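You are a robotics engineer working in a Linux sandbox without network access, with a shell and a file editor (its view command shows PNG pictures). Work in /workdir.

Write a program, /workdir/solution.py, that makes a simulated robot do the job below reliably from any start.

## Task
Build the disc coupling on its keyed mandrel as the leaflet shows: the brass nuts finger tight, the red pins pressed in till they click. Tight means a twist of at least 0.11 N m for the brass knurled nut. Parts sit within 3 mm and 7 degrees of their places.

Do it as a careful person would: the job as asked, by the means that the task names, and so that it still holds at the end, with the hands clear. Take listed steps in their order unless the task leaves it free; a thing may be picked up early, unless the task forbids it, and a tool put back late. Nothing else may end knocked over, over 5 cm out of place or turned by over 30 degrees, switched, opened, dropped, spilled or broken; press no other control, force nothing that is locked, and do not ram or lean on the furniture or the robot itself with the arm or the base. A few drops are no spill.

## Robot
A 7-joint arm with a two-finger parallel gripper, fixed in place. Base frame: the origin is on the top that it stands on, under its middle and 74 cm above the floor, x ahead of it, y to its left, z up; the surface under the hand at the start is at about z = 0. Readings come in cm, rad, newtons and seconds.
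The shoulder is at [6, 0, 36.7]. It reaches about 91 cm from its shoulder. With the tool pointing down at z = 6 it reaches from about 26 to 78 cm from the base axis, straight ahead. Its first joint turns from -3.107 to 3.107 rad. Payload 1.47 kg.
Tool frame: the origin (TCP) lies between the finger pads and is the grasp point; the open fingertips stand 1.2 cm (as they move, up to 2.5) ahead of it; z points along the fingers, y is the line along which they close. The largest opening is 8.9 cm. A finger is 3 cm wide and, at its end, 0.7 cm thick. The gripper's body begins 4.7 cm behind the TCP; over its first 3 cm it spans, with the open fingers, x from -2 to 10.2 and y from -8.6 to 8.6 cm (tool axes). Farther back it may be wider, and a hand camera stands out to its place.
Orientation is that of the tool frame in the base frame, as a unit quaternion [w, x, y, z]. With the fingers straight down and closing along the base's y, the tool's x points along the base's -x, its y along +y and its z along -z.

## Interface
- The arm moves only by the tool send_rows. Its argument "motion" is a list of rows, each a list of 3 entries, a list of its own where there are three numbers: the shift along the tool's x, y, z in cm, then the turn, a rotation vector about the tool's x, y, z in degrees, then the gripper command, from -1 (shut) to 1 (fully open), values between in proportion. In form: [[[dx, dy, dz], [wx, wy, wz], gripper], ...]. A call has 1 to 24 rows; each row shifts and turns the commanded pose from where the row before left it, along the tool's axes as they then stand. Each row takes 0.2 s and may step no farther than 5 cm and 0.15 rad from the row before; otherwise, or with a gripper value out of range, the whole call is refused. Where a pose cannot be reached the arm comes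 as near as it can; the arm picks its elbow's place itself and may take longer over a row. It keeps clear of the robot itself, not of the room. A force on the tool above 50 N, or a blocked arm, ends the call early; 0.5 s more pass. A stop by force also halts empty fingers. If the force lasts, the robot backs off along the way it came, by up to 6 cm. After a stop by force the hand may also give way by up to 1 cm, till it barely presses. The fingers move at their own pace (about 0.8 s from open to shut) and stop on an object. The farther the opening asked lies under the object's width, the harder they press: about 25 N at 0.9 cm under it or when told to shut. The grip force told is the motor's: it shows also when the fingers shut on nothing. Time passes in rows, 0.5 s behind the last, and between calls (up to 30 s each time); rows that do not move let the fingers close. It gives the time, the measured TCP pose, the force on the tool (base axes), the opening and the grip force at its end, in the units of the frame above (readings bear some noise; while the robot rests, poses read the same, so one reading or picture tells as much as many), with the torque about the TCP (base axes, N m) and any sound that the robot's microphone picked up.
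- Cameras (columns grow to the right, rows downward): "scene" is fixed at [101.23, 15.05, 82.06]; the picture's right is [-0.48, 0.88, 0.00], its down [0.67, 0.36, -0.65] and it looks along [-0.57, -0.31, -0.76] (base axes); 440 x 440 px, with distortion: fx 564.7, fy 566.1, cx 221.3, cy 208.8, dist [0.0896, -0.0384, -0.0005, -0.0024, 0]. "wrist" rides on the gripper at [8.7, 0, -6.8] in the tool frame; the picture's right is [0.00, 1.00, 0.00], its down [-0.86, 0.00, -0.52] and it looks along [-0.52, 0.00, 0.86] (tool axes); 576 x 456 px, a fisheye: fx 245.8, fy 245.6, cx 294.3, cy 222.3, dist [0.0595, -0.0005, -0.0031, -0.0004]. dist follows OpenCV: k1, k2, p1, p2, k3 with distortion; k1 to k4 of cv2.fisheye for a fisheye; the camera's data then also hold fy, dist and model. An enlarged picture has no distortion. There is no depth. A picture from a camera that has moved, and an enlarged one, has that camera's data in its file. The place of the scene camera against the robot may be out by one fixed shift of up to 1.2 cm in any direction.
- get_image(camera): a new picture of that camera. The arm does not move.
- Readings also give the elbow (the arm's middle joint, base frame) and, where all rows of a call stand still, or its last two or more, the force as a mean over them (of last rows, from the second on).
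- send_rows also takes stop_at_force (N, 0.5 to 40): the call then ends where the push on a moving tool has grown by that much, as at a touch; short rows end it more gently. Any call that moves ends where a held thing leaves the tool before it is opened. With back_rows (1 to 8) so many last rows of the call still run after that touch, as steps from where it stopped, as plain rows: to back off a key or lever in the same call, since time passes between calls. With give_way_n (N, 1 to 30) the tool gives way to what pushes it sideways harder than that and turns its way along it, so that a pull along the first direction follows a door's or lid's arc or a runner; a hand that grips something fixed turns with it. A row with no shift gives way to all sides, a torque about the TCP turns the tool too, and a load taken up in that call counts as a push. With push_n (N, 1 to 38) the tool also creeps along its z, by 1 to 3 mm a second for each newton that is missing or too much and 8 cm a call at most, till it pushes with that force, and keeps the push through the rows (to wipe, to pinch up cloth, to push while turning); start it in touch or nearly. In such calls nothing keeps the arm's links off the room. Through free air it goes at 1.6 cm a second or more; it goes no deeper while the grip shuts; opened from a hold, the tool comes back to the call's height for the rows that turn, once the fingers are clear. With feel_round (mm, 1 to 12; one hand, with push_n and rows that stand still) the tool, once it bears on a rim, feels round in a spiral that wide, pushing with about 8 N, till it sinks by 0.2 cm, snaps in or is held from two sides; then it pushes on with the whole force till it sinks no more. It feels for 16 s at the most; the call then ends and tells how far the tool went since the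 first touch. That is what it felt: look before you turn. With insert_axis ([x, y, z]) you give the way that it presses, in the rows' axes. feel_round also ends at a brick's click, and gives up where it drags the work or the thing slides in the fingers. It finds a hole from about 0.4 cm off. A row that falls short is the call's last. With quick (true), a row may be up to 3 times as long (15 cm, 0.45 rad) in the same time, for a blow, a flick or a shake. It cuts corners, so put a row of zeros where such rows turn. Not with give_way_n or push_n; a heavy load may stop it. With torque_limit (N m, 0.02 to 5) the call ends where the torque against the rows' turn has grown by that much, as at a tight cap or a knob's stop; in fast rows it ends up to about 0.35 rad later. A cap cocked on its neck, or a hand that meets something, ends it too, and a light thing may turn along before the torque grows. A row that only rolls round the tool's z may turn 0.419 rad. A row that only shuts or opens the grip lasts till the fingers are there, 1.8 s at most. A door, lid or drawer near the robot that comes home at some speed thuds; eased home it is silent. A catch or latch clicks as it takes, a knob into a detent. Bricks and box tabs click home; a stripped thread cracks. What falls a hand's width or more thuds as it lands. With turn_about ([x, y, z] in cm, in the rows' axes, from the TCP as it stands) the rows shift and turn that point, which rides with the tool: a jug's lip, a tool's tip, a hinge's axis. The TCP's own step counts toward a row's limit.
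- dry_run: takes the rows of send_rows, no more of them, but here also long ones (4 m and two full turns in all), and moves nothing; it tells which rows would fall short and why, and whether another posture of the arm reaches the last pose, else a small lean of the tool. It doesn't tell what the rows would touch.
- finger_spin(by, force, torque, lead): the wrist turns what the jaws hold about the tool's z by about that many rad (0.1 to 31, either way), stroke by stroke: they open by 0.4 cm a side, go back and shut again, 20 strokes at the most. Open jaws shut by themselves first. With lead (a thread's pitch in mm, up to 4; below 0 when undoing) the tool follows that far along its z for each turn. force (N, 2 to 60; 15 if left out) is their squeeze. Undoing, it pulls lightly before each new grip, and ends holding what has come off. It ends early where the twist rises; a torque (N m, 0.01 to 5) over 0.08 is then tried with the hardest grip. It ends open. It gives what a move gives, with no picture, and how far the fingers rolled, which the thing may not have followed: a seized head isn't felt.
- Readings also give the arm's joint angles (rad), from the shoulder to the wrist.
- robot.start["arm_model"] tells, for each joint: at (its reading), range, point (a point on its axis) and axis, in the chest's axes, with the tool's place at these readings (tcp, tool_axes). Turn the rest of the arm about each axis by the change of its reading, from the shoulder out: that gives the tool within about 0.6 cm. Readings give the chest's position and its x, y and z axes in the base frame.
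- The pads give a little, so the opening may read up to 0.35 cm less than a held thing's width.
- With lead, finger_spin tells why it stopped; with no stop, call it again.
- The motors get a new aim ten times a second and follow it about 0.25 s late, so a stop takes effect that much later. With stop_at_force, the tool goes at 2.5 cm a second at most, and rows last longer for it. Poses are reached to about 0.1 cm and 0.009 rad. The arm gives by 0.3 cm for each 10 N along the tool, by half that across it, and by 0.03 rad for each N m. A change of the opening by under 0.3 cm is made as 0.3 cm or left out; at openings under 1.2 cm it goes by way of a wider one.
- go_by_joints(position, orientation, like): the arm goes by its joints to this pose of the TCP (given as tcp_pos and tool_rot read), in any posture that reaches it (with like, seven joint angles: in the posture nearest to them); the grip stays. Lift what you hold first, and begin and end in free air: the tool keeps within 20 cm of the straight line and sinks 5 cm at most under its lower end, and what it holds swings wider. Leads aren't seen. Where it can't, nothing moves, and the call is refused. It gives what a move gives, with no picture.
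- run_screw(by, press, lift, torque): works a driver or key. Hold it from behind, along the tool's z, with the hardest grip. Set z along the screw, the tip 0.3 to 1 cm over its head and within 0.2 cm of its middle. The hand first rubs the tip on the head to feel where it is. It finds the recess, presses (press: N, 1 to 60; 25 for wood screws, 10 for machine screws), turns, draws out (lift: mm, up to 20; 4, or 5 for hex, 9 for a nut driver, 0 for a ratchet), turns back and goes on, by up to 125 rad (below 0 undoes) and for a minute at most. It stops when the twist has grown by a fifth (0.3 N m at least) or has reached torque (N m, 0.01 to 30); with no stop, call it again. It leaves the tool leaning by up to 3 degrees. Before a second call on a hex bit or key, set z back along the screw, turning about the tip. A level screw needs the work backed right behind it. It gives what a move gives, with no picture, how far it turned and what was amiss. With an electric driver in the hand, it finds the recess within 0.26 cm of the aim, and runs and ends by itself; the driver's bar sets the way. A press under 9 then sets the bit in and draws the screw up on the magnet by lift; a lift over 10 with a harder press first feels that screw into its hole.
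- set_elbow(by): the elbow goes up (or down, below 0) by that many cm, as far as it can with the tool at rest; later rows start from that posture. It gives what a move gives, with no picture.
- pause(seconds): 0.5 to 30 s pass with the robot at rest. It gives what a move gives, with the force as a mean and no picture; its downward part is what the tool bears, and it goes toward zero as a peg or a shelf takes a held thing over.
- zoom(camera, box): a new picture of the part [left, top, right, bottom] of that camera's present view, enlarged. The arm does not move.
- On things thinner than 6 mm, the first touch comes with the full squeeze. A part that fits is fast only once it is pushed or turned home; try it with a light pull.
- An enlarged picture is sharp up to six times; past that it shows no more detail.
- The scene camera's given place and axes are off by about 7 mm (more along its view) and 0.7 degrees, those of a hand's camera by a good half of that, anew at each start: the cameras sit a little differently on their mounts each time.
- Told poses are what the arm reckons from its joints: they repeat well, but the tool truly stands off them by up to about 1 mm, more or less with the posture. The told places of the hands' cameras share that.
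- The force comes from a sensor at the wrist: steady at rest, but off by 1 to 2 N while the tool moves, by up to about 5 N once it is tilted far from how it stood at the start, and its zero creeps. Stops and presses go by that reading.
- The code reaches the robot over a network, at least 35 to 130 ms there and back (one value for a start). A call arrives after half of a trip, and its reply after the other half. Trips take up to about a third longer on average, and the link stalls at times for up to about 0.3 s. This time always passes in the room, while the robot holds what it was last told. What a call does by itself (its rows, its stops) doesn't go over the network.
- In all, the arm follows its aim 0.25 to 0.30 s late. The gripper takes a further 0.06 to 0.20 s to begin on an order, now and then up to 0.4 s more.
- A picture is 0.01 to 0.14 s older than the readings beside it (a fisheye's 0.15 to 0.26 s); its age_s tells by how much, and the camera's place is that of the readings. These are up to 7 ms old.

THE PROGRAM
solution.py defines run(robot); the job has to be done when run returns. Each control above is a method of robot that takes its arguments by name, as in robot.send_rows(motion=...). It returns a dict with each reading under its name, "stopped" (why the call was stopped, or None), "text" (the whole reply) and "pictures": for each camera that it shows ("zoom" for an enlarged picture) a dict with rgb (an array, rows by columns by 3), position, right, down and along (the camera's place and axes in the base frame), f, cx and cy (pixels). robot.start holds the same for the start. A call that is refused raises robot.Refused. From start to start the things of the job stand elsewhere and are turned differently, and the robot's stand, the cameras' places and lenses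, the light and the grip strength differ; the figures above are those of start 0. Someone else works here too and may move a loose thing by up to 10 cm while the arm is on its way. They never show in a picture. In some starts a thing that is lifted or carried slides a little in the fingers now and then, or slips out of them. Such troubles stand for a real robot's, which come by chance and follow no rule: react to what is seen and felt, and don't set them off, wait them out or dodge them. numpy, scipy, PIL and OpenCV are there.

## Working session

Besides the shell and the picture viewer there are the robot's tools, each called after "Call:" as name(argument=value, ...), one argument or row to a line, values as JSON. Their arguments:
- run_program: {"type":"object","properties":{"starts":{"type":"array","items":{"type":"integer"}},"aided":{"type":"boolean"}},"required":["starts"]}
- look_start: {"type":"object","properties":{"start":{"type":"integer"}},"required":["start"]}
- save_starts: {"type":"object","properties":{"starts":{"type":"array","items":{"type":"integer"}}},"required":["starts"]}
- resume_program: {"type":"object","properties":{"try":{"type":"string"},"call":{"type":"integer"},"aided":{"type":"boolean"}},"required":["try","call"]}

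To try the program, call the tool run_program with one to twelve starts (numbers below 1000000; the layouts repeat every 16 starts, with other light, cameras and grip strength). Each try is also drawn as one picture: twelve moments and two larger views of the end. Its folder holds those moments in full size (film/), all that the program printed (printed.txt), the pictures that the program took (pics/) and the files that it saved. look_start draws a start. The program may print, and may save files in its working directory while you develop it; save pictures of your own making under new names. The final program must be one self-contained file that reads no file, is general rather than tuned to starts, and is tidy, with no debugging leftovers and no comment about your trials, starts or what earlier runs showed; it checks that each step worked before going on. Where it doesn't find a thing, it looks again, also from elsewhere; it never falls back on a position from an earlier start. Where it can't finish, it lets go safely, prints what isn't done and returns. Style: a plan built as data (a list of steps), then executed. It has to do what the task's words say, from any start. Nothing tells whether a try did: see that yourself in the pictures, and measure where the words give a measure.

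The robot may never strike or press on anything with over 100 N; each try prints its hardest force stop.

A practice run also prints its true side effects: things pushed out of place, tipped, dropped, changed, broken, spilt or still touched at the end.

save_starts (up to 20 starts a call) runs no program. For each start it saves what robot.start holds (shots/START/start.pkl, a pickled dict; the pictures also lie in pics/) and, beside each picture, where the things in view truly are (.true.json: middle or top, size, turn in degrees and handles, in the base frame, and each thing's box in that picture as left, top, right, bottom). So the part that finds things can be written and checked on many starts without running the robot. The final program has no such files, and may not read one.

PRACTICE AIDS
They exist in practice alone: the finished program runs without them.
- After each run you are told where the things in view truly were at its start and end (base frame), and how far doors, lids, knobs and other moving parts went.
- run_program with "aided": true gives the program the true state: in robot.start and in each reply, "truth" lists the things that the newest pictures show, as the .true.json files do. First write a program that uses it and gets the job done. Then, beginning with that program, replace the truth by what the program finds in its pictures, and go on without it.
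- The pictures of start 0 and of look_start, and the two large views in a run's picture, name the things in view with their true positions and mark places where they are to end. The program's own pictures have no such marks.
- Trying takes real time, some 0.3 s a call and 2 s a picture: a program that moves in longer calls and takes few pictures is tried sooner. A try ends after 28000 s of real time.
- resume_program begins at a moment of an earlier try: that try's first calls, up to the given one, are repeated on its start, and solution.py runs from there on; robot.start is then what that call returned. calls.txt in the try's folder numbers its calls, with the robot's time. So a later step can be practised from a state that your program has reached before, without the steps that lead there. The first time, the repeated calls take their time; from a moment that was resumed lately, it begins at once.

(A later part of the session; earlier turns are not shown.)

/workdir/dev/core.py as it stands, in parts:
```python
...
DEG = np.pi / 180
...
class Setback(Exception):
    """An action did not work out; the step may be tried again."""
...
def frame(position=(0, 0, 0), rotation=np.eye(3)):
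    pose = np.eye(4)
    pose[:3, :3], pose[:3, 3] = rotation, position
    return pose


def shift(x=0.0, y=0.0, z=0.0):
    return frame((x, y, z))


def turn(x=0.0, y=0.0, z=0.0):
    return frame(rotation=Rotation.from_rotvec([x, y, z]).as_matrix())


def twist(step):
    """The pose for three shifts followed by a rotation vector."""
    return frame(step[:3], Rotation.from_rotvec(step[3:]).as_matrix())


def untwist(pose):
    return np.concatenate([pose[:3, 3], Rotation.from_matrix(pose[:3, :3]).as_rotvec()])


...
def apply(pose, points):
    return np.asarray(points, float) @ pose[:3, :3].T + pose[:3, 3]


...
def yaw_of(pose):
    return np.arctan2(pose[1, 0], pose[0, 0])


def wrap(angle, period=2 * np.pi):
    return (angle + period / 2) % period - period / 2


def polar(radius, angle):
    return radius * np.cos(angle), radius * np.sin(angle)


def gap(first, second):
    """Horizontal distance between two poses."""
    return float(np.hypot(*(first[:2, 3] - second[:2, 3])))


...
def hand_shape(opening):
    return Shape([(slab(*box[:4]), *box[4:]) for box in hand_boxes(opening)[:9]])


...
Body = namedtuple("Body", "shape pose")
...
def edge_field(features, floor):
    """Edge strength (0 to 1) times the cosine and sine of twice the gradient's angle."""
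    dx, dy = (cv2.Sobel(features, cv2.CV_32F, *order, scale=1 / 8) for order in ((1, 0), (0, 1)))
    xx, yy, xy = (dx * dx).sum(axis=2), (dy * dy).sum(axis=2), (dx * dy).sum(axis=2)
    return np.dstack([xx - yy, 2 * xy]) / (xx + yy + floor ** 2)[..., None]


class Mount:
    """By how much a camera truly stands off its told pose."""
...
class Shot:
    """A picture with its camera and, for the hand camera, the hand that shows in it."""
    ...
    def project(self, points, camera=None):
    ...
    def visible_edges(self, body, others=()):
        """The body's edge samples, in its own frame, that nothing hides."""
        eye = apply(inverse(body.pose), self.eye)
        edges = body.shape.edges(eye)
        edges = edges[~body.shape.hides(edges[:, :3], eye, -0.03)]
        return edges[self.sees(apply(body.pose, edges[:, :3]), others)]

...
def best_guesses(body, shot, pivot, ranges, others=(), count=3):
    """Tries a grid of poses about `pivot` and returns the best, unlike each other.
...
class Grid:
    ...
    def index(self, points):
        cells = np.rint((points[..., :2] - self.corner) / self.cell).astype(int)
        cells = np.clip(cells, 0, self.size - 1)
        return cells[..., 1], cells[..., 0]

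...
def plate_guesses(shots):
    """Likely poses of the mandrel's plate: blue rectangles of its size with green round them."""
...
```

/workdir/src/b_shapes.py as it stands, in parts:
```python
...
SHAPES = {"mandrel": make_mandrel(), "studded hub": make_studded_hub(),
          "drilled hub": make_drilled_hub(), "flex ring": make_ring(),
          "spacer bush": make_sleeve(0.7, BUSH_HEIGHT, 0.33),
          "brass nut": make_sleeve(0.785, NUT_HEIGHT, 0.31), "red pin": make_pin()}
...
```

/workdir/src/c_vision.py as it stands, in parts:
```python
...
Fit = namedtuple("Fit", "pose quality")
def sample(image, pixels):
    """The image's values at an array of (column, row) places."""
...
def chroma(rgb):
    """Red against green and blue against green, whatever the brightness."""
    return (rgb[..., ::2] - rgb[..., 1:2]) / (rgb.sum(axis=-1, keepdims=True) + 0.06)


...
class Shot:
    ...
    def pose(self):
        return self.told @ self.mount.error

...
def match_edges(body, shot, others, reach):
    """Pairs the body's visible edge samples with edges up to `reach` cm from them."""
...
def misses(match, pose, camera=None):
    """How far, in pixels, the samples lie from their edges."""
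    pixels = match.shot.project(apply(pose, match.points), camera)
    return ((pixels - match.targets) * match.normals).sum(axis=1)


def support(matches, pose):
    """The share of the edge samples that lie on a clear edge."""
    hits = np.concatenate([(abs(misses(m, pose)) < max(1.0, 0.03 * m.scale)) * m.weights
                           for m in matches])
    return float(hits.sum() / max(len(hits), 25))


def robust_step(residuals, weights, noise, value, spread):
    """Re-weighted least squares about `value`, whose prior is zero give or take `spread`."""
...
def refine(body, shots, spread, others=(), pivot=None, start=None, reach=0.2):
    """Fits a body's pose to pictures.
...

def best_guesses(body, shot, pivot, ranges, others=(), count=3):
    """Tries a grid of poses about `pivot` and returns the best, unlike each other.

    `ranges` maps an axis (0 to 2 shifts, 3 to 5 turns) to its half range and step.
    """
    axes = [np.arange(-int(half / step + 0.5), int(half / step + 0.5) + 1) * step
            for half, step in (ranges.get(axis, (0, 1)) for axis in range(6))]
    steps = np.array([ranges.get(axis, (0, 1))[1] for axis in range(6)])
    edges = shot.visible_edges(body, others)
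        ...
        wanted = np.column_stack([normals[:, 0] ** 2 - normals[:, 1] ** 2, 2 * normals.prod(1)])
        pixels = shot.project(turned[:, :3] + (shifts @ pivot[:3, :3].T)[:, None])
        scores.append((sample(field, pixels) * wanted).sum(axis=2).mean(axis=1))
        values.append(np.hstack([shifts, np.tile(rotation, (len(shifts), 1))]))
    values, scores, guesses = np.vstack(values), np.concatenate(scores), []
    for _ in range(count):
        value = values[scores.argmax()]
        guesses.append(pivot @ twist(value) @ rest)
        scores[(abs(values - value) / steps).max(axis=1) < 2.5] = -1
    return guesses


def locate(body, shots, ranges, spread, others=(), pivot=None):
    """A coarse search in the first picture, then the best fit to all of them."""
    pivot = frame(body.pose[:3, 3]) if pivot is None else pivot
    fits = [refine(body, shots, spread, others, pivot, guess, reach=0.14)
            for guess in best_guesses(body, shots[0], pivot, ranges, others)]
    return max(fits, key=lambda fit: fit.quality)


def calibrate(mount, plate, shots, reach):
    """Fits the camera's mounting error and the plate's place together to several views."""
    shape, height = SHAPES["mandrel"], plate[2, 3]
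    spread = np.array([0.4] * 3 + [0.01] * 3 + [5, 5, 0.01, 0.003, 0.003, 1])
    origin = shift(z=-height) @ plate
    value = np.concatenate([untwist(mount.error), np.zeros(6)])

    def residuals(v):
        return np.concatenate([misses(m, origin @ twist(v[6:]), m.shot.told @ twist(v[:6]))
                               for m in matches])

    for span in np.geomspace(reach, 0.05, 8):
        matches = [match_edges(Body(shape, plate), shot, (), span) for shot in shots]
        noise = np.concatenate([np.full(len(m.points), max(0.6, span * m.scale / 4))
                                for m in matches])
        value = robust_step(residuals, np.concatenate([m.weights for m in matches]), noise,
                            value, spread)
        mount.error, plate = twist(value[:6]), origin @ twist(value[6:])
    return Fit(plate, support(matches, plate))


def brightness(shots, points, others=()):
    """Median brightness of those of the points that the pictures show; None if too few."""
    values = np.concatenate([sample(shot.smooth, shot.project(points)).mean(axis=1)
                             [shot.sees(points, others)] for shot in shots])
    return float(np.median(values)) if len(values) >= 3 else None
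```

Call:
run_program(
  starts=[9,10,11,12,13,14,15],
  aided=true,
)

```text
start 9: the program ran to its end; ended at 38 s after 38 calls; force stops 0; side effects: none; picture: runs/009_start9/film.png
truly, at the start (base frame, cm): studded hub middle [65.4, -7.9, 2.5], turned 74.0 degrees; bushed flex ring middle [45.3, -27.9, 0.7], turned -145.0 degrees; drilled hub middle [33.4, 1.0, 1.4], turned 134.0 degrees; spacer bush middle [33.0, 10.0, 0.5], turned 42.0 degrees; spacer bush middle [40.3, 6.5, 0.5], turned 95.0 degrees; spacer bush middle [25.4, -6.2, 0.5], turned -31.0 degrees; brass knurled nut middle [38.6, -21.6, 0.8], turned -152.0 degrees; red drive pin middle [32.4, -17.4, 0.7], turned 81.0 degrees; brass knurled nut middle [56.5, -46.0, 0.8], turned -6.0 degrees; red drive pin middle [47.4, -7.1, 0.7], turned -105.0 degrees; brass knurled nut middle [53.5, -6.3, 0.8], turned 122.0 degrees; red drive pin middle [21.0, 15.9, 0.7], turned -118.0 degrees; leaflet middle [17.0, -40.3, 13.3], turned 139.0 degrees; nut block middle [55.7, -31.3, 0.5], turned 135.0 degrees; cylinder barrel middle [63.1, -38.7, 3.2], turned 135.0 degrees
truly, at the end (base frame, cm): studded hub middle [65.4, -7.9, 2.5], turned 74.0 degrees; bushed flex ring middle [45.3, -27.9, 0.7], turned -145.0 degrees; drilled hub middle [33.4, 1.0, 1.4], turned 134.0 degrees; spacer bush middle [33.0, 10.0, 0.5], turned 42.0 degrees; spacer bush middle [40.3, 6.5, 0.5], turned 95.0 degrees; spacer bush middle [25.4, -6.2, 0.5], turned -31.0 degrees; brass knurled nut middle [38.6, -21.6, 0.8], turned -152.0 degrees; red drive pin middle [32.4, -17.4, 0.7], turned 81.0 degrees; brass knurled nut middle [56.5, -46.0, 0.8], turned -6.0 degrees; red drive pin middle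 [47.4, -7.1, 0.7], turned -105.0 degrees; brass knurled nut middle [53.5, -6.3, 0.8], turned 122.0 degrees; red drive pin middle [21.0, 15.9, 0.7], turned -118.0 degrees; nut block middle [55.7, -31.3, 0.5], turned 135.0 degrees; pin block middle [21.7, 2.6, 1.2], turned 135.0 degrees; cylinder barrel middle [63.1, -38.7, 3.2], turned 135.0 degrees; leaflet middle [17.0, -40.3, 13.3], turned 139.0 degrees
[(array([ 41.16, -12.53,  -0.8 ]), np.float64(45.1), 1.0), (array([ 41.14, -12.52,  -0.66]), np.float64(141.1), 0.45)]
cpu 2.2 calls 39

start 10: the program ran to its end; ended at 43 s after 37 calls; force stops 0; side effects: none; picture: runs/009_start10/film.png
truly, at the start (base frame, cm): studded hub middle [52.9, 1.1, 2.5], turned -161.0 degrees; bushed flex ring middle [48.9, -23.8, 0.7], turned 153.0 degrees; drilled hub middle [34.4, -3.8, 1.4], turned 151.0 degrees; spacer bush middle [44.0, -31.3, 0.5], turned -82.0 degrees; spacer bush middle [50.0, -12.6, 0.5], turned -22.0 degrees; spacer bush middle [31.1, -12.7, 0.5], turned 16.0 degrees; brass knurled nut middle [43.3, -18.0, 0.8], turned 36.0 degrees; red drive pin middle [20.9, -6.9, 0.7], turned -119.0 degrees; brass knurled nut middle [36.6, -15.0, 0.8], turned 76.0 degrees; red drive pin middle [35.5, -26.5, 0.7], turned 81.0 degrees; brass knurled nut middle [70.9, -31.0, 0.8], turned 104.0 degrees; red drive pin middle [23.7, -20.4, 0.7], turned -29.0 degrees; pin block middle [25.2, 6.2, 1.2], turned 135.0 degrees; nut block middle [59.2, -27.8, 0.5], turned 135.0 degrees
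truly, at the end (base frame, cm): studded hub middle [52.9, 1.1, 2.5], turned -161.0 degrees; bushed flex ring middle [48.9, -23.8, 0.7], turned 153.0 degrees; drilled hub middle [34.4, -3.8, 1.4], turned 151.0 degrees; spacer bush middle [44.0, -31.3, 0.5], turned -82.0 degrees; spacer bush middle [50.0, -12.6, 0.5], turned -22.0 degrees; spacer bush middle [31.1, -12.7, 0.5], turned 16.0 degrees; brass knurled nut middle [43.3, -18.0, 0.8], turned 36.0 degrees; red drive pin middle [20.9, -6.9, 0.7], turned -119.0 degrees; brass knurled nut middle [36.6, -15.0, 0.8], turned 76.0 degrees; red drive pin middle [35.5, -26.5, 0.7], turned 81.0 degrees; brass knurled nut middle [70.9, -31.0, 0.8], turned 104.0 degrees; red drive pin middle [23.7, -20.4, 0.7], turned -29.0 degrees; pin block middle [25.2, 6.2, 1.2], turned 135.0 degrees; nut block middle [59.2, -27.8, 0.5], turned 135.0 degrees; leaflet middle [20.6, -37.2, 13.3], turned 130.0 degrees; cylinder barrel middle [66.6, -35.2, 3.2], turned 135.0 degrees
[(array([43.8 , -9.03, -0.34]), np.float64(44.9), 1.0), (array([43.8 , -9.02, -0.25]), np.float64(129.0), 0.47)]
cpu 2.2 calls 38

start 11: the program ran to its end; ended at 40 s after 37 calls; force stops 0; side effects: none; picture: runs/009_start11/film.png
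truly, at the start (base frame, cm): studded hub middle [51.6, -23.3, 2.5], turned -141.0 degrees; bushed flex ring middle [55.5, -51.8, 0.7], turned -52.0 degrees; drilled hub middle [23.1, -23.0, 1.4], turned 125.0 degrees; spacer bush middle [28.2, -29.8, 0.5], turned -6.0 degrees; spacer bush middle [12.6, -15.6, 0.5], turned 164.0 degrees; spacer bush middle [40.7, -30.1, 0.5], turned -40.0 degrees; brass knurled nut middle [32.1, -25.6, 0.8], turned 159.0 degrees; red drive pin middle [36.9, -36.8, 0.7], turned -136.0 degrees; brass knurled nut middle [53.1, -14.2, 0.8], turned -152.0 degrees; red drive pin middle [33.1, -11.1, 0.7], turned -78.0 degrees; brass knurled nut middle [45.7, -40.3, 0.8], turned -121.0 degrees; red drive pin middle [18.1, 2.5, 0.7], turned -16.0 degrees; pin block middle [21.7, -4.4, 1.2], turned 135.0 degrees
truly, at the end (base frame, cm): studded hub middle [51.6, -23.3, 2.5], turned -141.0 degrees; bushed flex ring middle [55.5, -51.8, 0.7], turned -52.0 degrees; drilled hub middle [23.1, -23.0, 1.4], turned 125.0 degrees; spacer bush middle [28.2, -29.8, 0.5], turned -6.0 degrees; spacer bush middle [12.6, -15.6, 0.5], turned 164.0 degrees; spacer bush middle [40.7, -30.1, 0.5], turned -40.0 degrees; brass knurled nut middle [32.1, -25.6, 0.8], turned 159.0 degrees; red drive pin middle [36.9, -36.8, 0.7], turned -136.0 degrees; brass knurled nut middle [53.1, -14.2, 0.8], turned -152.0 degrees; red drive pin middle [33.1, -11.1, 0.7], turned -78.0 degrees; brass knurled nut middle [45.7, -40.3, 0.8], turned -121.0 degrees; red drive pin middle [18.1, 2.5, 0.7], turned -16.0 degrees; pin block middle [21.7, -4.4, 1.2], turned 135.0 degrees; nut block middle [55.7, -38.4, 0.5], turned 135.0 degrees; leaflet middle [22.5, -50.2,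 13.3], turned 130.0 degrees; cylinder barrel middle [63.1, -45.8, 3.2], turned 135.0 degrees
[(array([ 40.35, -19.42,  -0.67]), np.float64(45.2), 1.0), (array([ 40.37, -19.43,  -0.5 ]), np.float64(141.1), 0.46)]
cpu 2.0 calls 38

start 12: the program ran to its end; ended at 41 s after 38 calls; force stops 0; side effects: none; picture: runs/009_start12/film.png
truly, at the start (base frame, cm): studded hub middle [54.3, 13.6, 2.5], turned -115.0 degrees; bushed flex ring middle [57.4, -1.7, 0.7], turned -43.0 degrees; drilled hub middle [30.1, 17.5, 1.4], turned 172.0 degrees; spacer bush middle [24.8, -1.0, 0.5], turned -110.0 degrees; spacer bush middle [31.2, -1.1, 0.5], turned 50.0 degrees; spacer bush middle [26.1, 8.8, 0.5], turned -42.0 degrees; brass knurled nut middle [46.1, 5.6, 0.8], turned 77.0 degrees; red drive pin middle [18.4, 23.2, 0.7], turned -148.0 degrees; brass knurled nut middle [56.6, 30.2, 0.8], turned -104.0 degrees; red drive pin middle [27.2, -6.6, 0.7], turned -159.0 degrees; brass knurled nut middle [36.4, 4.9, 0.8], turned -160.0 degrees; red drive pin middle [39.8, 24.8, 0.7], turned 58.0 degrees; pin block middle [18.5, 12.2, 1.2], turned 180.0 degrees; nut block middle [66.5, 12.2, 0.5], turned -180.0 degrees
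truly, at the end (base frame, cm): studded hub middle [54.3, 13.6, 2.5], turned -115.0 degrees; bushed flex ring middle [57.4, -1.7, 0.7], turned -43.0 degrees; drilled hub middle [30.1, 17.5, 1.4], turned 172.0 degrees; spacer bush middle [24.8, -1.0, 0.5], turned -110.0 degrees; spacer bush middle [31.2, -1.1, 0.5], turned 50.0 degrees; spacer bush middle [26.1, 8.8, 0.5], turned -42.0 degrees; brass knurled nut middle [46.1, 5.6, 0.8], turned 77.0 degrees; red drive pin middle [18.4, 23.2, 0.7], turned -148.0 degrees; brass knurled nut middle [56.6, 30.2, 0.8], turned -104.0 degrees; red drive pin middle [27.2, -6.6, 0.7], turned -159.0 degrees; brass knurled nut middle [36.4, 4.9, 0.8], turned -160.0 degrees; red drive pin middle [39.8, 24.8, 0.7], turned 58.0 degrees; nut block middle [66.5, 12.2, 0.5], turned -180.0 degrees; pin block middle [18.5, 12.2, 1.2], turned 180.0 degrees; cylinder barrel middle [77.0, 12.2, 3.2], turned -180.0 degrees; leaflet middle [50.2, -21.7, 13.3], turned -175.0 degrees
[(array([42.98, 14.98,  0.3 ]), np.float64(90.0), 0.43), (array([42.98, 14.98,  0.3 ]), np.float64(174.1), 0.21)]
cpu 2.2 calls 39

start 13: the program ran to its end; ended at 44 s after 37 calls; force stops 0; side effects: none; picture: runs/009_start13/film.png
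truly, at the start (base frame, cm): studded hub middle [43.3, -30.4, 2.5], turned 70.0 degrees; bushed flex ring middle [48.9, -12.6, 0.7], turned 66.0 degrees; drilled hub middle [31.1, -9.9, 1.4], turned 124.0 degrees; spacer bush middle [31.7, -29.0, 0.5], turned 77.0 degrees; spacer bush middle [27.9, -18.9, 0.5], turned -105.0 degrees; spacer bush middle [22.9, -17.6, 0.5], turned -84.0 degrees; brass knurled nut middle [33.9, -34.5, 0.8], turned 6.0 degrees; red drive pin middle [14.7, -20.6, 0.7], turned 97.0 degrees; brass knurled nut middle [61.2, -22.5, 0.8], turned -110.0 degrees; red drive pin middle [23.5, -27.3, 0.7], turned -60.0 degrees; brass knurled nut middle [47.6, -51.4, 0.8], turned 23.0 degrees; red drive pin middle [32.5, -18.0, 0.7], turned 160.0 degrees; nut block middle [52.1, -41.9, 0.5], turned 135.0 degrees; leaflet middle [17.8, -42.0, 13.3], turned 135.0 degrees; pin block middle [18.2, -8.0, 1.2], turned 135.0 degrees
truly, at the end (base frame, cm): studded hub middle [43.3, -30.4, 2.5], turned 70.0 degrees; bushed flex ring middle [48.9, -12.6, 0.7], turned 66.0 degrees; drilled hub middle [31.1, -9.9, 1.4], turned 124.0 degrees; spacer bush middle [31.7, -29.0, 0.5], turned 77.0 degrees; spacer bush middle [27.9, -18.9, 0.5], turned -105.0 degrees; spacer bush middle [22.9, -17.6, 0.5], turned -84.0 degrees; brass knurled nut middle [33.9, -34.5, 0.8], turned 6.0 degrees; red drive pin middle [14.7, -20.6, 0.7], turned 97.0 degrees; brass knurled nut middle [61.2, -22.5, 0.8], turned -110.0 degrees; red drive pin middle [23.5, -27.3, 0.7], turned -60.0 degrees; brass knurled nut middle [47.6, -51.4, 0.8], turned 23.0 degrees; red drive pin middle [32.5, -18.0, 0.7], turned 160.0 degrees; leaflet middle [17.8, -42.0, 13.3], turned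 135.0 degrees; pin block middle [18.2, -8.0, 1.2], turned 135.0 degrees; nut block middle [52.1, -41.9, 0.5], turned 135.0 degrees; cylinder barrel middle [59.6, -49.3, 3.2], turned 135.0 degrees
[(array([ 3.633e+01, -2.324e+01, -3.000e-02]), np.float64(45.6), 1.0), (array([ 36.33, -23.23,   0.05]), np.float64(141.5), 0.48)]
cpu 2.2 calls 38

start 14: the program ran to its end; ended at 42 s after 37 calls; force stops 0; side effects: none; picture: runs/009_start14/film.png
truly, at the start (base frame, cm): studded hub middle [31.9, -40.0, 2.5], turned -159.0 degrees; bushed flex ring middle [46.8, -55.9, 0.7], turned 57.0 degrees; drilled hub middle [29.7, -17.5, 1.4], turned 125.0 degrees; spacer bush middle [51.5, -33.7, 0.5], turned 171.0 degrees; spacer bush middle [45.8, -43.3, 0.5], turned -26.0 degrees; spacer bush middle [17.9, -29.9, 0.5], turned 142.0 degrees; brass knurled nut middle [47.9, -37.9, 0.8], turned -150.0 degrees; red drive pin middle [33.0, -28.6, 0.7], turned 32.0 degrees; brass knurled nut middle [44.9, -36.0, 0.8], turned 147.0 degrees; red drive pin middle [47.1, -30.9, 0.7], turned -129.0 degrees; brass knurled nut middle [46.2, -19.6, 0.8], turned 45.0 degrees; red drive pin middle [44.4, -23.5, 1.2], turned 37.0 degrees; leaflet middle [11.5, -46.0, 13.3], turned 138.0 degrees; pin block middle [21.7, -11.5, 1.2], turned 135.0 degrees
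truly, at the end (base frame, cm): studded hub middle [31.9, -40.0, 2.5], turned -159.0 degrees; bushed flex ring middle [46.8, -55.9, 0.7], turned 57.0 degrees; drilled hub middle [29.7, -17.5, 1.4], turned 125.0 degrees; spacer bush middle [51.5, -33.7, 0.5], turned 171.0 degrees; spacer bush middle [45.8, -43.3, 0.5], turned -26.0 degrees; spacer bush middle [17.9, -29.9, 0.5], turned 142.0 degrees; brass knurled nut middle [47.9, -37.9, 0.8], turned -150.0 degrees; red drive pin middle [33.0, -28.6, 0.7], turned 32.0 degrees; brass knurled nut middle [44.9, -36.0, 0.8], turned 147.0 degrees; red drive pin middle [47.1, -30.9, 0.7], turned -129.0 degrees; brass knurled nut middle [46.2, -19.6, 0.8], turned 45.0 degrees; red drive pin middle [44.4, -23.5, 1.2], turned 37.0 degrees; pin block middle [21.7, -11.5, 1.2], turned 135.0 degrees; nut block middle [55.7, -45.4, 0.5], turned 135.0 degrees; leaflet middle [11.5, -46.0, 13.3], turned 138.0 degrees; cylinder barrel middle [63.1, -52.9, 3.2], turned 135.0 degrees
[(array([ 40.26, -26.87,   0.33]), np.float64(140.4), 0.49), (array([ 40.26, -26.88,   0.28]), np.float64(-135.5), 0.99)]
cpu 2.1 calls 38

start 15: the program ran to its end; ended at 46 s after 38 calls; force stops 0; side effects: none; picture: runs/009_start15/film.png
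truly, at the start (base frame, cm): studded hub middle [16.6, -34.7, 2.5], turned -165.0 degrees; bushed flex ring middle [34.2, -38.0, 0.7], turned 81.0 degrees; drilled hub middle [10.0, -56.1, 1.4], turned 2.0 degrees; spacer bush middle [22.2, -64.2, 0.5], turned -101.0 degrees; spacer bush middle [27.8, -59.3, 0.5], turned 56.0 degrees; spacer bush middle [25.8, -47.7, 0.5], turned -12.0 degrees; brass knurled nut middle [25.6, -40.0, 0.8], turned 15.0 degrees; red drive pin middle [38.0, -65.3, 0.7], turned 93.0 degrees; brass knurled nut middle [9.8, -23.6, 0.8], turned 157.0 degrees; red drive pin middle [29.8, -48.2, 0.7], turned 126.0 degrees; brass knurled nut middle [1.9, -27.5, 0.8], turned -130.0 degrees; red drive pin middle [18.8, -52.8, 1.3], turned -96.0 degrees; nut block middle [22.8, -23.5, 0.5], turned -90.0 degrees; cylinder barrel middle [22.8, -13.0, 3.2], turned -90.0 degrees; front cap middle [19.2, -4.5, 1.6], turned -102.0 degrees; blue wiper ring middle [28.8, -4.0, 0.5], turned 90.0 degrees
truly, at the end (base frame, cm): studded hub middle [16.6, -34.7, 2.5], turned -165.0 degrees; bushed flex ring middle [34.2, -38.0, 0.7], turned 81.0 degrees; drilled hub middle [10.0, -56.1, 1.4], turned 2.0 degrees; spacer bush middle [22.2, -64.2, 0.5], turned -101.0 degrees; spacer bush middle [27.8, -59.3, 0.5], turned 56.0 degrees; spacer bush middle [25.8, -47.7, 0.5], turned -12.0 degrees; brass knurled nut middle [25.6, -40.0, 0.8], turned 15.0 degrees; red drive pin middle [38.0, -65.3, 0.7], turned 93.0 degrees; brass knurled nut middle [9.8, -23.6, 0.8], turned 157.0 degrees; red drive pin middle [29.8, -48.2, 0.7], turned 126.0 degrees; brass knurled nut middle [1.9, -27.5, 0.8], turned -130.0 degrees; red drive pin middle [18.8, -52.8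, 1.3], turned -96.0 degrees; nut block middle [22.8, -23.5, 0.5], turned -90.0 degrees; pin block middle [22.8, -71.5, 1.2], turned -90.0 degrees; leaflet middle [55.9, -46.7, 13.3], turned -85.0 degrees; cylinder barrel middle [22.8, -13.0, 3.2], turned -90.0 degrees
[(array([ 20.58, -47.15,   0.6 ]), np.float64(84.2), 0.47), (array([ 20.58, -47.15,   0.56]), np.float64(-179.9), 0.98)]
REFUSED go_by_joints it found no way there; nothing moved
overlook go_by_joints was refused: it found no way there; nothing moved
cpu 2.1 calls 39
```

```bash
cd /workdir; cat > dev/load.py <<'E'
import glob, pickle, subprocess, os
import numpy as np
src=''.join(open(f).read() for f in sorted(glob.glob('/workdir/src/[a-z]_*.py')))
open('/workdir/dev/core.py','w').write(src)
from core import *
import core
def pose_of(r):
    w,x,y,z=r['tool_rot']; return frame(r['tcp_pos'],Rotation.from_quat([x,y,z,w]).as_matrix())
def load(path,mount=None):
    log=pickle.load(open(path+'/log.pkl','rb'))
    mount=mount or Mount(); shots=[]; truth={}
    for i,(name,args,r) in enumerate(log):
        if 'tcp_pos' in r: pose,op=pose_of(r),r['opening']
        if name in('get_image','zoom'):
            pic=list(r['pictures'].values())[0]
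            s=Shot(pic,mount,Body(hand_shape(op),pose)); s.kind=name; s.index=i; s.truth=r.get('truth'); shots.append(s)
        t=r.get('truth') or []
        if isinstance(t,dict): t=t.get('things',[])
        for th in t: truth[(th['name'],tuple(np.round(th['centre'],0)))]=th
    return log,shots,list(truth.values()),mount
def survey_dir(s): return glob.glob(f'/workdir/runs/00[789]_start{s}')[0]
def save(name,ims,n=4,sc=1.0):
    ims=[np.clip(i*255,0,255).astype(np.uint8) if i.dtype!=np.uint8 else i for i in ims]
    ims=[np.dstack([i]*3) if i.ndim==2 else i for i in ims]
    if sc!=1: ims=[cv2.resize(i,None,fx=sc,fy=sc,interpolation=cv2.INTER_AREA if sc<1 else cv2.INTER_NEAREST) for i in ims]
    w=max(i.shape[1] for i in ims);h=max(i.shape[0] for i in ims)
    W=np.zeros((h*((len(ims)+n-1)//n),w*n,3),np.uint8)
    for k,i in enumerate(ims): W[(k//n)*h:(k//n)*h+i.shape[0],(k%n)*w:(k%n)*w+i.shape[1]]=i
    cv2.imwrite('/workdir/pics/'+name,W[...,::-1])
def overlay(shot,bodies,others=(),im=None):
    im=(shot.rgb*255).astype(np.uint8).copy() if im is None else im
    for k,b in enumerate(bodies):
        e=shot.visible_edges(b,others)
        for p in shot.project(apply(b.pose,e[:,:3])):
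            cv2.circle(im,(int(p[0]*16),int(p[1]*16)),14,[(255,0,255),(0,255,255),(255,128,0)][k%3],-1,cv2.LINE_AA,4)
    return im
E
cd dev; python3 - <<'E'
from load import *
ims=[]
for s in (12,7):
    log,shots,truth,m=load(survey_dir(s)); print(len(shots),len(truth))
    ims+=[shots[i].rgb for i in (0,1,2,13)]
save('a.png',ims,4,0.75)
E
```

```text
16 18
16 18
```

View /workdir/pics/a.png

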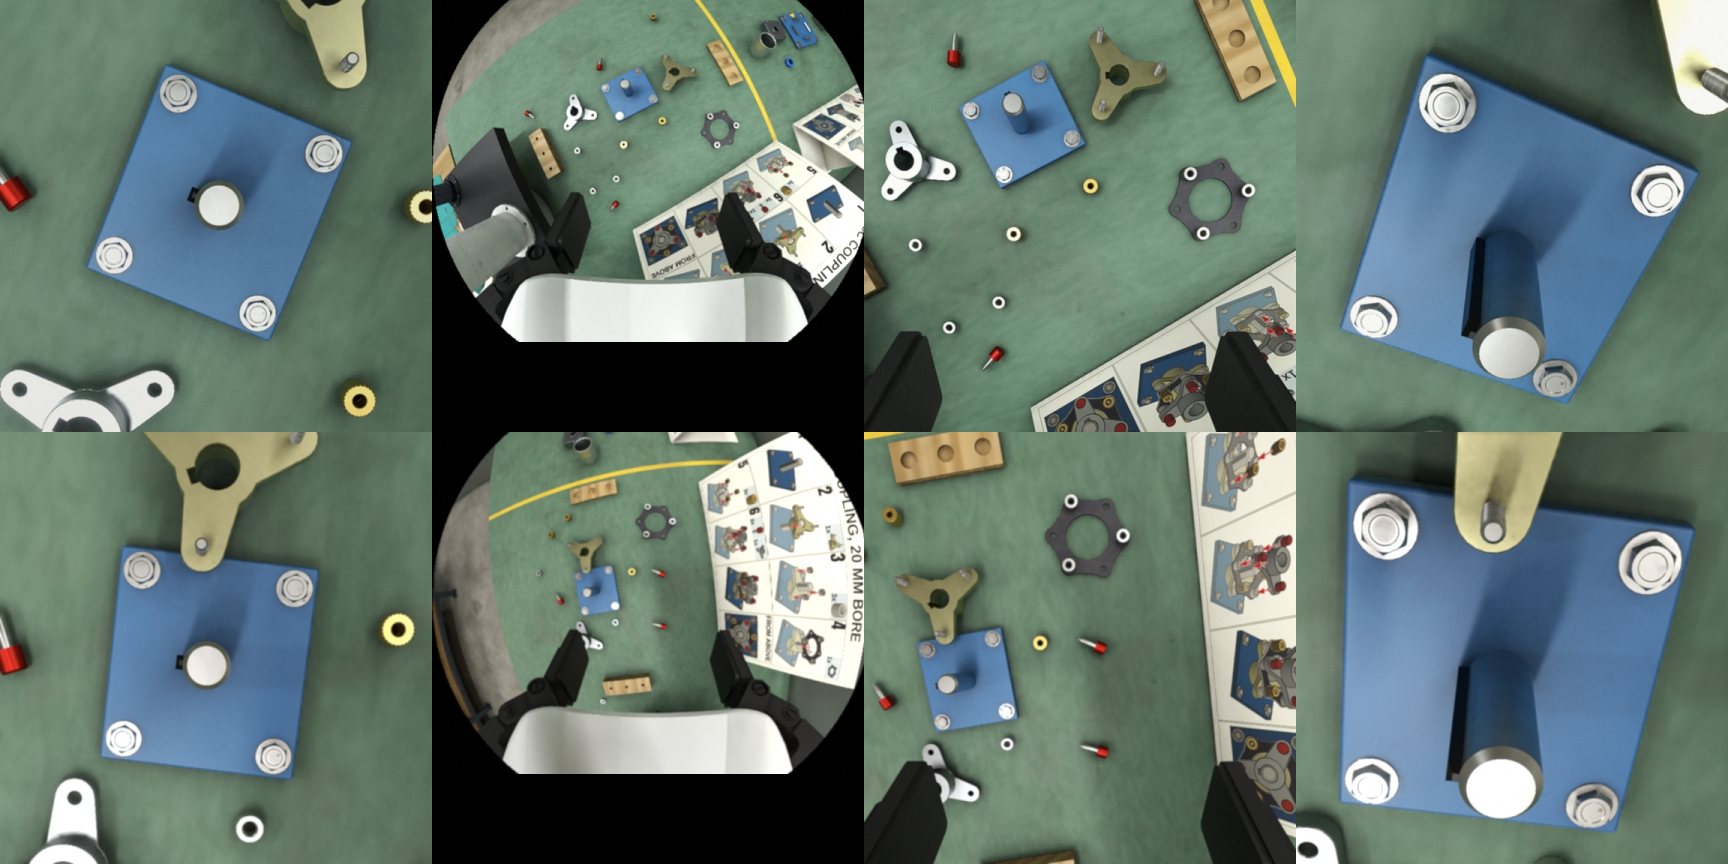

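```bash
cd /workdir; python3 - <<'E'
import re
p='src/c_vision.py'; s=open(p).read()
a=s.index('def calibrate('); b=s.index('def brightness(')
s=s[:a]+'''def locate_plate(plate, shot, reach):
    ranges = {0: (reach, 0.25), 1: (reach, 0.25), 2: (1.5, 0.5), 5: (4 * reach * DEG, 2.5 * DEG)}
    return locate(Body(SHAPES["mandrel"], plate), [shot], ranges, [3, 3, 2, 0.02, 0.02, 1])


def calibrate(mount, plate, shots):
    """Fits the camera's mounting error and the plate's place together to several views."""
    shape, spread = SHAPES["mandrel"], np.array([0.5] * 3 + [0.01] * 3 + [5, 5, 0.005, 1e-3, 1e-3, 1])
    fits = [(shot, locate_plate(plate, shot, 1.5)) for shot in shots]
    views = [(shot, fit.pose) for shot, fit in fits if fit.quality > 0.5]
    if len(views) < 2:
        raise Setback("the mandrel's plate is not in clear view")
    value = np.concatenate([untwist(mount.error), np.zeros(6)])

    def residuals(v):
        return np.concatenate([misses(m, plate @ twist(v[6:]), m.shot.told @ twist(v[:6]))
                               for m in matches])

    matches = [match_edges(Body(shape, pose), shot, (), 0.06) for shot, pose in views]
    for noise in (20, 5, 1.5, 0.8, 0.6, 0.6):
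        value = robust_step(residuals, np.concatenate([m.weights for m in matches]), noise,
                            value, spread)
        mount.error, pose = twist(value[:6]), plate @ twist(value[6:])
        if noise < 1:
            matches = [match_edges(Body(shape, pose), shot, (), 0.1) for shot, _ in views]
    return Fit(shift(*pose[:2, 3]) @ turn(z=yaw_of(pose)), support(matches, pose))


'''+s[b:]
open(p,'w').write(s)
E
cd dev; cat > k3.py <<'E'
from load import *
import time
out={}
for s in range(16):
    log,shots,truth,m=load(survey_dir(s)); st=log[0][2]
    t=time.time()
    plate=plate_guesses([Shot(st["pictures"][c], Mount()) for c in ("scene", "wrist")])[0]
    f=max((locate_plate(plate@turn(z=y),shots[0],3) for y in (0,np.pi/2)),key=lambda f:f.quality)
    plate=shift(*f.pose[:2,3])@turn(z=yaw_of(f.pose)); t1=time.time()-t
    c1=calibrate(m,plate,[shots[0]]+[z for z in shots[1:13] if z.kind=='zoom']); e1=untwist(m.error);t2=time.time()-t
    c2=calibrate(m,c1.pose,[z for z in shots if z.kind=='zoom']); e2=untwist(m.error)
    per=[refine(Body(SHAPES['mandrel'],c2.pose),[z],[.3,.3,.001,1e-4,1e-4,.05],reach=.1) for z in shots[13:]+shots[:1]]
    print(s,round(f.quality,2),round(c1.quality,2),round(c2.quality,2),(c1.pose-c2.pose)[:2,3].round(2),e1[:3].round(2),e2[:3].round(2),(e2[3:]*1000).round(0),[round(gap(p.pose,c2.pose),2) for p in per],round(t1,1),round(t2,1),round(time.time()-t,1))
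    out[s]=(c2.pose,m.error,e1,c1.pose)
pickle.dump(out,open('cal.pkl','wb'))
E
python3 k3.py
```

```text
0 0.99 0.92 0.91 [-0.01  0.01] [ 0.29 -0.24 -0.95] [ 0.3  -0.24 -0.95] [-3. -1. -1.] [0.0, 0.01, 0.01, 0.01] 2.2 3.3 5.1
1 1.0 0.92 0.92 [-0.05 -0.07] [0.26 0.01 1.04] [0.24 0.08 1.07] [-3. -8.  4.] [0.01, 0.01, 0.01, 0.02] 2.4 3.5 5.1
2 0.97 0.86 0.86 [ 0.02 -0.04] [-0.39 -0.48 -0.45] [-0.29 -0.54 -0.42] [ 2. -2.  8.] [0.01, 0.01, 0.01, 0.01] 2.1 3.2 5.1
3 1.0 0.92 0.94 [ 0.04 -0.01] [-0.36  0.52  0.46] [-0.34  0.55  0.49] [-8. 12. -6.] [0.0, 0.0, 0.0, 0.01] 2.2 3.1 5.1
4 1.0 0.91 0.89 [ 0.07 -0.01] [-0.34 -0.19  0.13] [-0.22 -0.05  0.16] [-2. -2. -6.] [0.01, 0.01, 0.01, 0.02] 1.9 2.9 4.9
5 1.0 0.91 0.86 [-0.1  -0.08] [ 0.33  0.14 -0.17] [ 0.27  0.15 -0.17] [ 3. -3.  7.] [0.0, 0.02, 0.01, 0.02] 2.4 3.5 5.4
6 1.0 0.9 0.9 [0.04 0.04] [-0.2   0.17  0.51] [-0.19  0.3   0.55] [ 4. -1.  0.] [0.01, 0.01, 0.01, 0.01] 2.3 3.5 5.5
7 0.98 0.84 0.85 [-0.1 -0. ] [ 0.28  0.25 -1.19] [ 0.27  0.23 -1.23] [ 9. -0. -0.] [0.0, 0.02, 0.01, 0.01] 2.3 3.6 5.7
8 0.97 0.9 0.88 [-0.03  0.03] [0.19 0.14 0.08] [0.2  0.12 0.07] [-0.  4.  0.] [0.01, 0.02, 0.01, 0.01] 2.1 3.3 5.3
9 1.0 0.92 0.87 [ 0.04 -0.02] [ 0.52  0.1  -0.81] [ 0.51  0.21 -0.82] [1. 4. 1.] [0.01, 0.02, 0.0, 0.02] 2.3 3.7 5.9
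10 1.0 0.92 0.9 [0.07 0.08] [-0.15 -0.35 -0.39] [-0.11 -0.27 -0.35] [-1.  2. -3.] [0.01, 0.01, 0.01, 0.02] 2.1 3.2 4.8
11 0.82 0.92 0.92 [-0.02 -0.06] [ 0.32  0.05 -0.69] [ 0.31  0.04 -0.7 ] [ 6. -4.  3.] [0.01, 0.01, 0.01, 0.01] 2.0 3.0 4.7
12 0.46 0.9 0.92 [0.03 0.07] [-0.15  0.47 -0.58] [-0.12  0.53 -0.56] [ 2.  3. -1.] [0.01, 0.01, 0.01, 0.02] 2.0 3.0 4.9
13 1.0 0.93 0.91 [ 0.05 -0.06] [-0.1  -0.61 -0.1 ] [-0.01 -0.59 -0.04] [-4. -9.  8.] [0.01, 0.01, 0.02, 0.01] 2.3 3.6 5.7
14 0.99 0.9 0.88 [ 0.22 -0.04] [-0.27 -0.25  0.22] [-0.1  -0.06  0.31] [ -0.  -2. -10.] [0.0, 0.0, 0.03, 0.01] 2.3 3.5 5.2
15 0.98 0.91 0.87 [-0.02  0.01] [ 0.3  -0.31  0.59] [ 0.3  -0.23  0.57] [1. 1. 2.] [0.0, 0.01, 0.01, 0.01] 2.2 3.2 5.1
```

```bash
cd /workdir/dev; python3 - <<'E'
from load import *
cal=pickle.load(open('cal.pkl','rb'))
for s in range(16):
    log,shots,truth,m=load(survey_dir(s)); st=log[0][2]
    plate=plate_guesses([Shot(st["pictures"][c], Mount()) for c in ("scene", "wrist")])[0]
    print(s,(plate-cal[s][0])[:2,3].round(1),round(wrap(yaw_of(plate)-yaw_of(cal[s][0]),np.pi/2)/DEG),end=' | ')
    if s in(11,12):
        for y in (0,np.pi/2):
            f=locate_plate(plate@turn(z=y),shots[0],3); g=locate_plate(shift(*f.pose[:2,3])@turn(z=yaw_of(f.pose)),shots[0],1.5)
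            print(f.pose[:3,3].round(2),round(yaw_of(f.pose)/DEG,1),round(f.quality,2),g.pose[:3,3].round(2),round(g.quality,2),untwist(f.pose)[3:5].round(3))
E
```

```text
0 [-0.1 -0.2] 0 | 1 [-0.2 -0.1] 0 | 2 [0.6 0.1] 0 | 3 [-1.  -0.4] 0 | 4 [-0.4  0.7] 0 | 5 [-1.  -0.4] 0 | 6 [1.2 0. ] 0 | 7 [ 0.1 -0.3] 0 | 8 [0.  0.5] 0 | 9 [-0.5 -1.4] 0 | 10 [ 0.4 -0.4] 0 | 11 [0.5 0.7] 0 | [ 40.36 -19.41  -0.66] 45.2 0.82 [ 40.35 -19.42  -0.67] 1.0 [ 0.007 -0.021]
[ 40.48 -19.47  -0.35] 142.2 0.41 [ 40.48 -19.46  -0.37] 0.41 [-0.016  0.004]
12 [-0.5 -0.2] 0 | [42.75 14.77 -1.52] 89.9 0.46 [42.75 14.77 -1.51] 0.46 [ 0.002 -0.008]
[42.97 14.74 -0.55] 175.9 0.24 [42.95 14.75 -0.65] 0.24 [ 0.014 -0.002]
13 [ 0.1 -0.3] 0 | 14 [ 1.1 -0.3] 0 | 15 [ 0.2 -0. ] 0 | 
```

```bash
cd /workdir; sed -i 's/def best_guesses(body, shot, pivot, ranges, others=(), count=3)/def best_guesses(body, shot, pivot, ranges, others=(), count=6)/; s/max(axis=1) < 2.5\] = -1/max(axis=1) < 1.5] = -1/' src/c_vision.py; cd dev; python3 k3.py | cut -c1-30,100-; cat > k4.py <<'E'
from load import *
cal=pickle.load(open('cal.pkl','rb'))
ims=[]
for s in (0,1,3,9,11,15):
    log,shots,truth,m=load(survey_dir(s)); m.error=cal[s][1]
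    w=[z for z in shots if z.kind=='get_image']
    ring=apply(cal[s][0],[(*polar(r,a),0) for r in (9,11,13) for a in np.arange(0,6.28,.1)])
    tint=np.median(np.vstack([chroma(sample(z.smooth,z.project(ring))) for z in w]),axis=0)
    z=w[0]; c=chroma(z.smooth); d=np.linalg.norm(c-tint,axis=2)
    print(s,tint.round(3))
    ims+=[z.rgb,np.clip(d/0.15,0,1)]
save('a.png',ims,4,0.7)
E
python3 k4.py
```

```text
0 0.99 0.92 0.91 [-0.01  0.01].01, 0.01] 2.2 3.4 5.5
1 1.0 0.92 0.92 [-0.05 -0.07] 02] 2.1 3.5 5.7
2 0.97 0.86 0.86 [ 0.02 -0.04].01, 0.01] 2.1 3.9 6.8
3 1.0 0.92 0.94 [ 0.04 -0.01]  0.01] 2.5 4.1 6.9
4 1.0 0.91 0.89 [ 0.07 -0.01] 01, 0.02] 2.5 4.5 6.5
5 1.0 0.91 0.86 [-0.1  -0.08] 1, 0.02] 2.2 3.8 6.3
6 1.0 0.9 0.9 [0.04 0.04] [-0.0.01] 1.9 3.5 6.1
7 0.98 0.84 0.85 [-0.1 -0. ] [, 0.01] 2.2 3.5 5.7
8 0.97 0.9 0.88 [-0.03  0.03] 01] 2.2 3.8 6.4
9 1.0 0.92 0.87 [ 0.03 -0.02] 0.02] 2.1 3.6 6.3
10 1.0 0.92 0.9 [0.07 0.08] [-, 0.02] 2.2 3.8 6.3
11 1.0 0.92 0.92 [-0.02 -0.06].01, 0.01] 2.4 4.0 6.6
12 0.46 0.9 0.92 [0.03 0.07] [1, 0.02] 2.4 3.7 6.5
13 1.0 0.93 0.9 [ 0.05 -0.06] 02, 0.01] 2.2 3.3 5.4
14 0.99 0.89 0.87 [ 0.04 -0.09, 0.01, 0.01] 2.2 4.0 6.7
15 0.98 0.91 0.88 [-0.02  0.01, 0.01] 2.4 4.1 6.9
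0 [-0.071 -0.054]
1 [-0.073 -0.05 ]
3 [-0.085 -0.036]
9 [-0.055 -0.067]
11 [-0.04  -0.063]
15 [-0.065 -0.061]
```

View /workdir/pics/a.png

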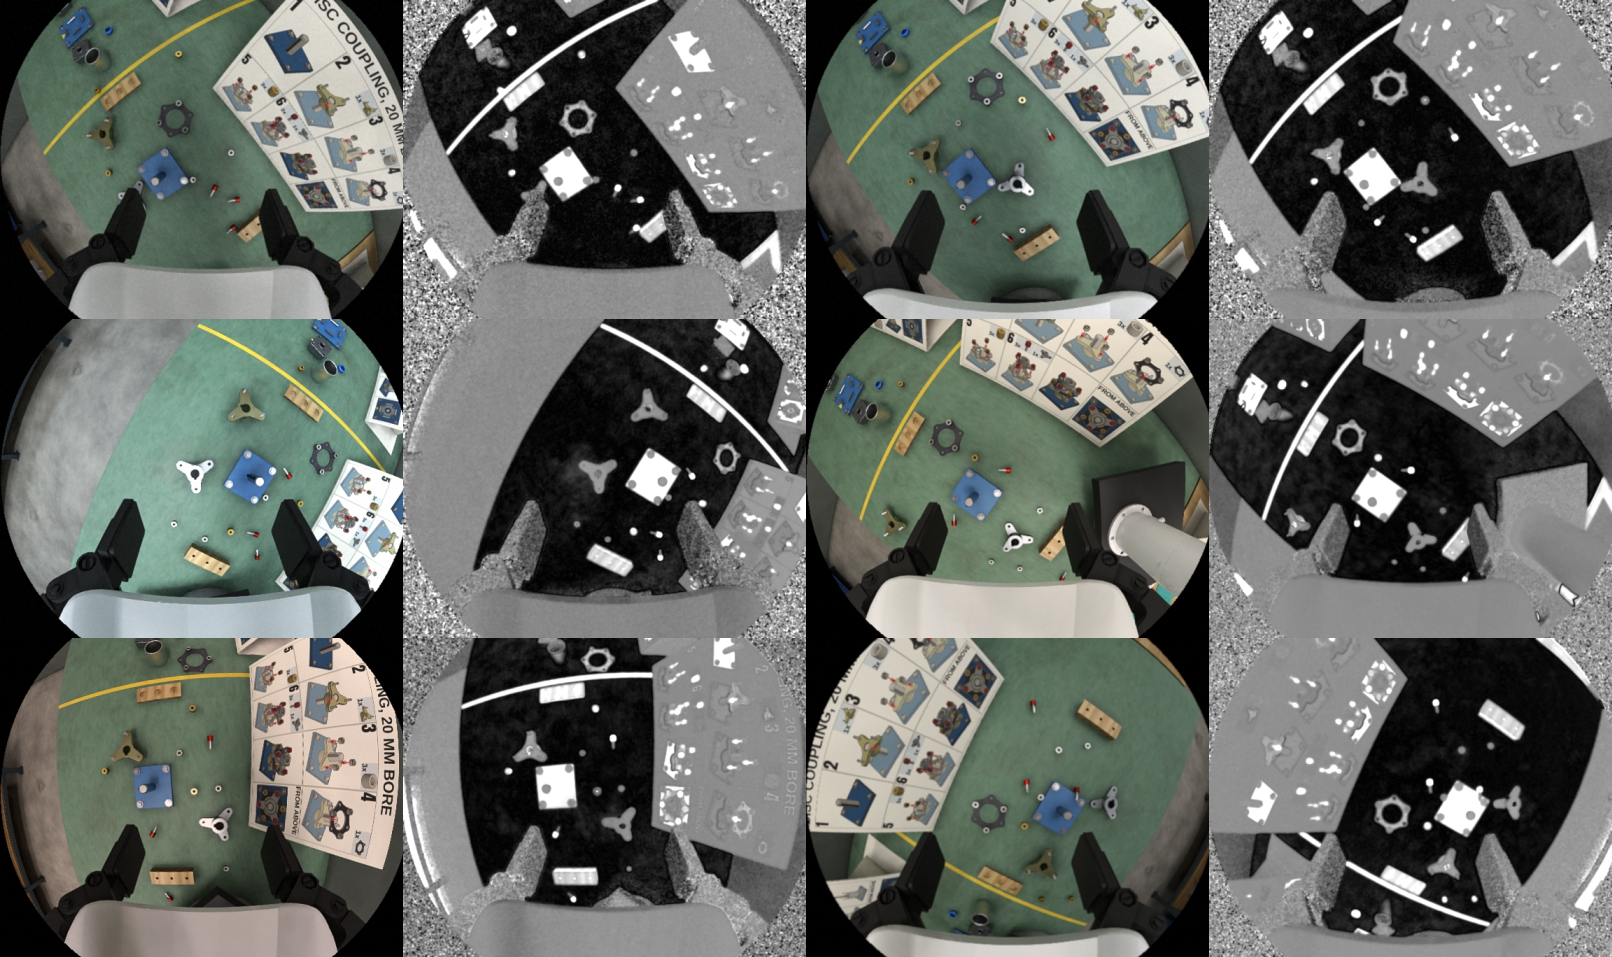

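```bash
cd /workdir/dev; python3 - <<'E'
from load import *
cal=pickle.load(open('cal.pkl','rb'))
s=12
log,shots,truth,m=load(survey_dir(s)); st=log[0][2]
plate=plate_guesses([Shot(st["pictures"][c], Mount()) for c in ("scene", "wrist")])[0]
ranges = {0: (3, 0.25), 1: (3, 0.25), 2: (1.5, 0.5), 5: (12 * DEG, 2.5 * DEG)}
b=Body(SHAPES['mandrel'],plate)
G=best_guesses(b,shots[0],frame(plate[:3,3]),ranges)
ims=[]
for g in G:
    f=refine(b,shots[:1],[3, 3, 2, 0.02, 0.02, 1],(),frame(plate[:3,3]),g,reach=.14)
    print(g[:3,3].round(2),round(yaw_of(g)/DEG,1),f.pose[:3,3].round(2),round(f.quality,2))
fl=edge_field(shots[0].features,0.012)
save('a.png',[overlay(shots[0],[Body(b.shape,G[0])]),np.linalg.norm(fl,axis=2)],2)
E
```

```text
[42.75 14.75 -1.  ] 90.0 [42.75 14.77 -1.52] 0.46
[43. 15.  0.] 90.0 [42.99 14.99  0.35] 0.42
[43. 15.  1.] 90.0 [43.   15.    0.45] 0.43
[43.   14.75 -0.5 ] 95.0 [42.97 14.76 -0.43] 0.24
[43.   14.75 -1.  ] 85.0 [42.97 14.75 -0.78] 0.23
[42.75 14.75 -1.5 ] 95.0 [42.76 14.74 -1.49] 0.23
```

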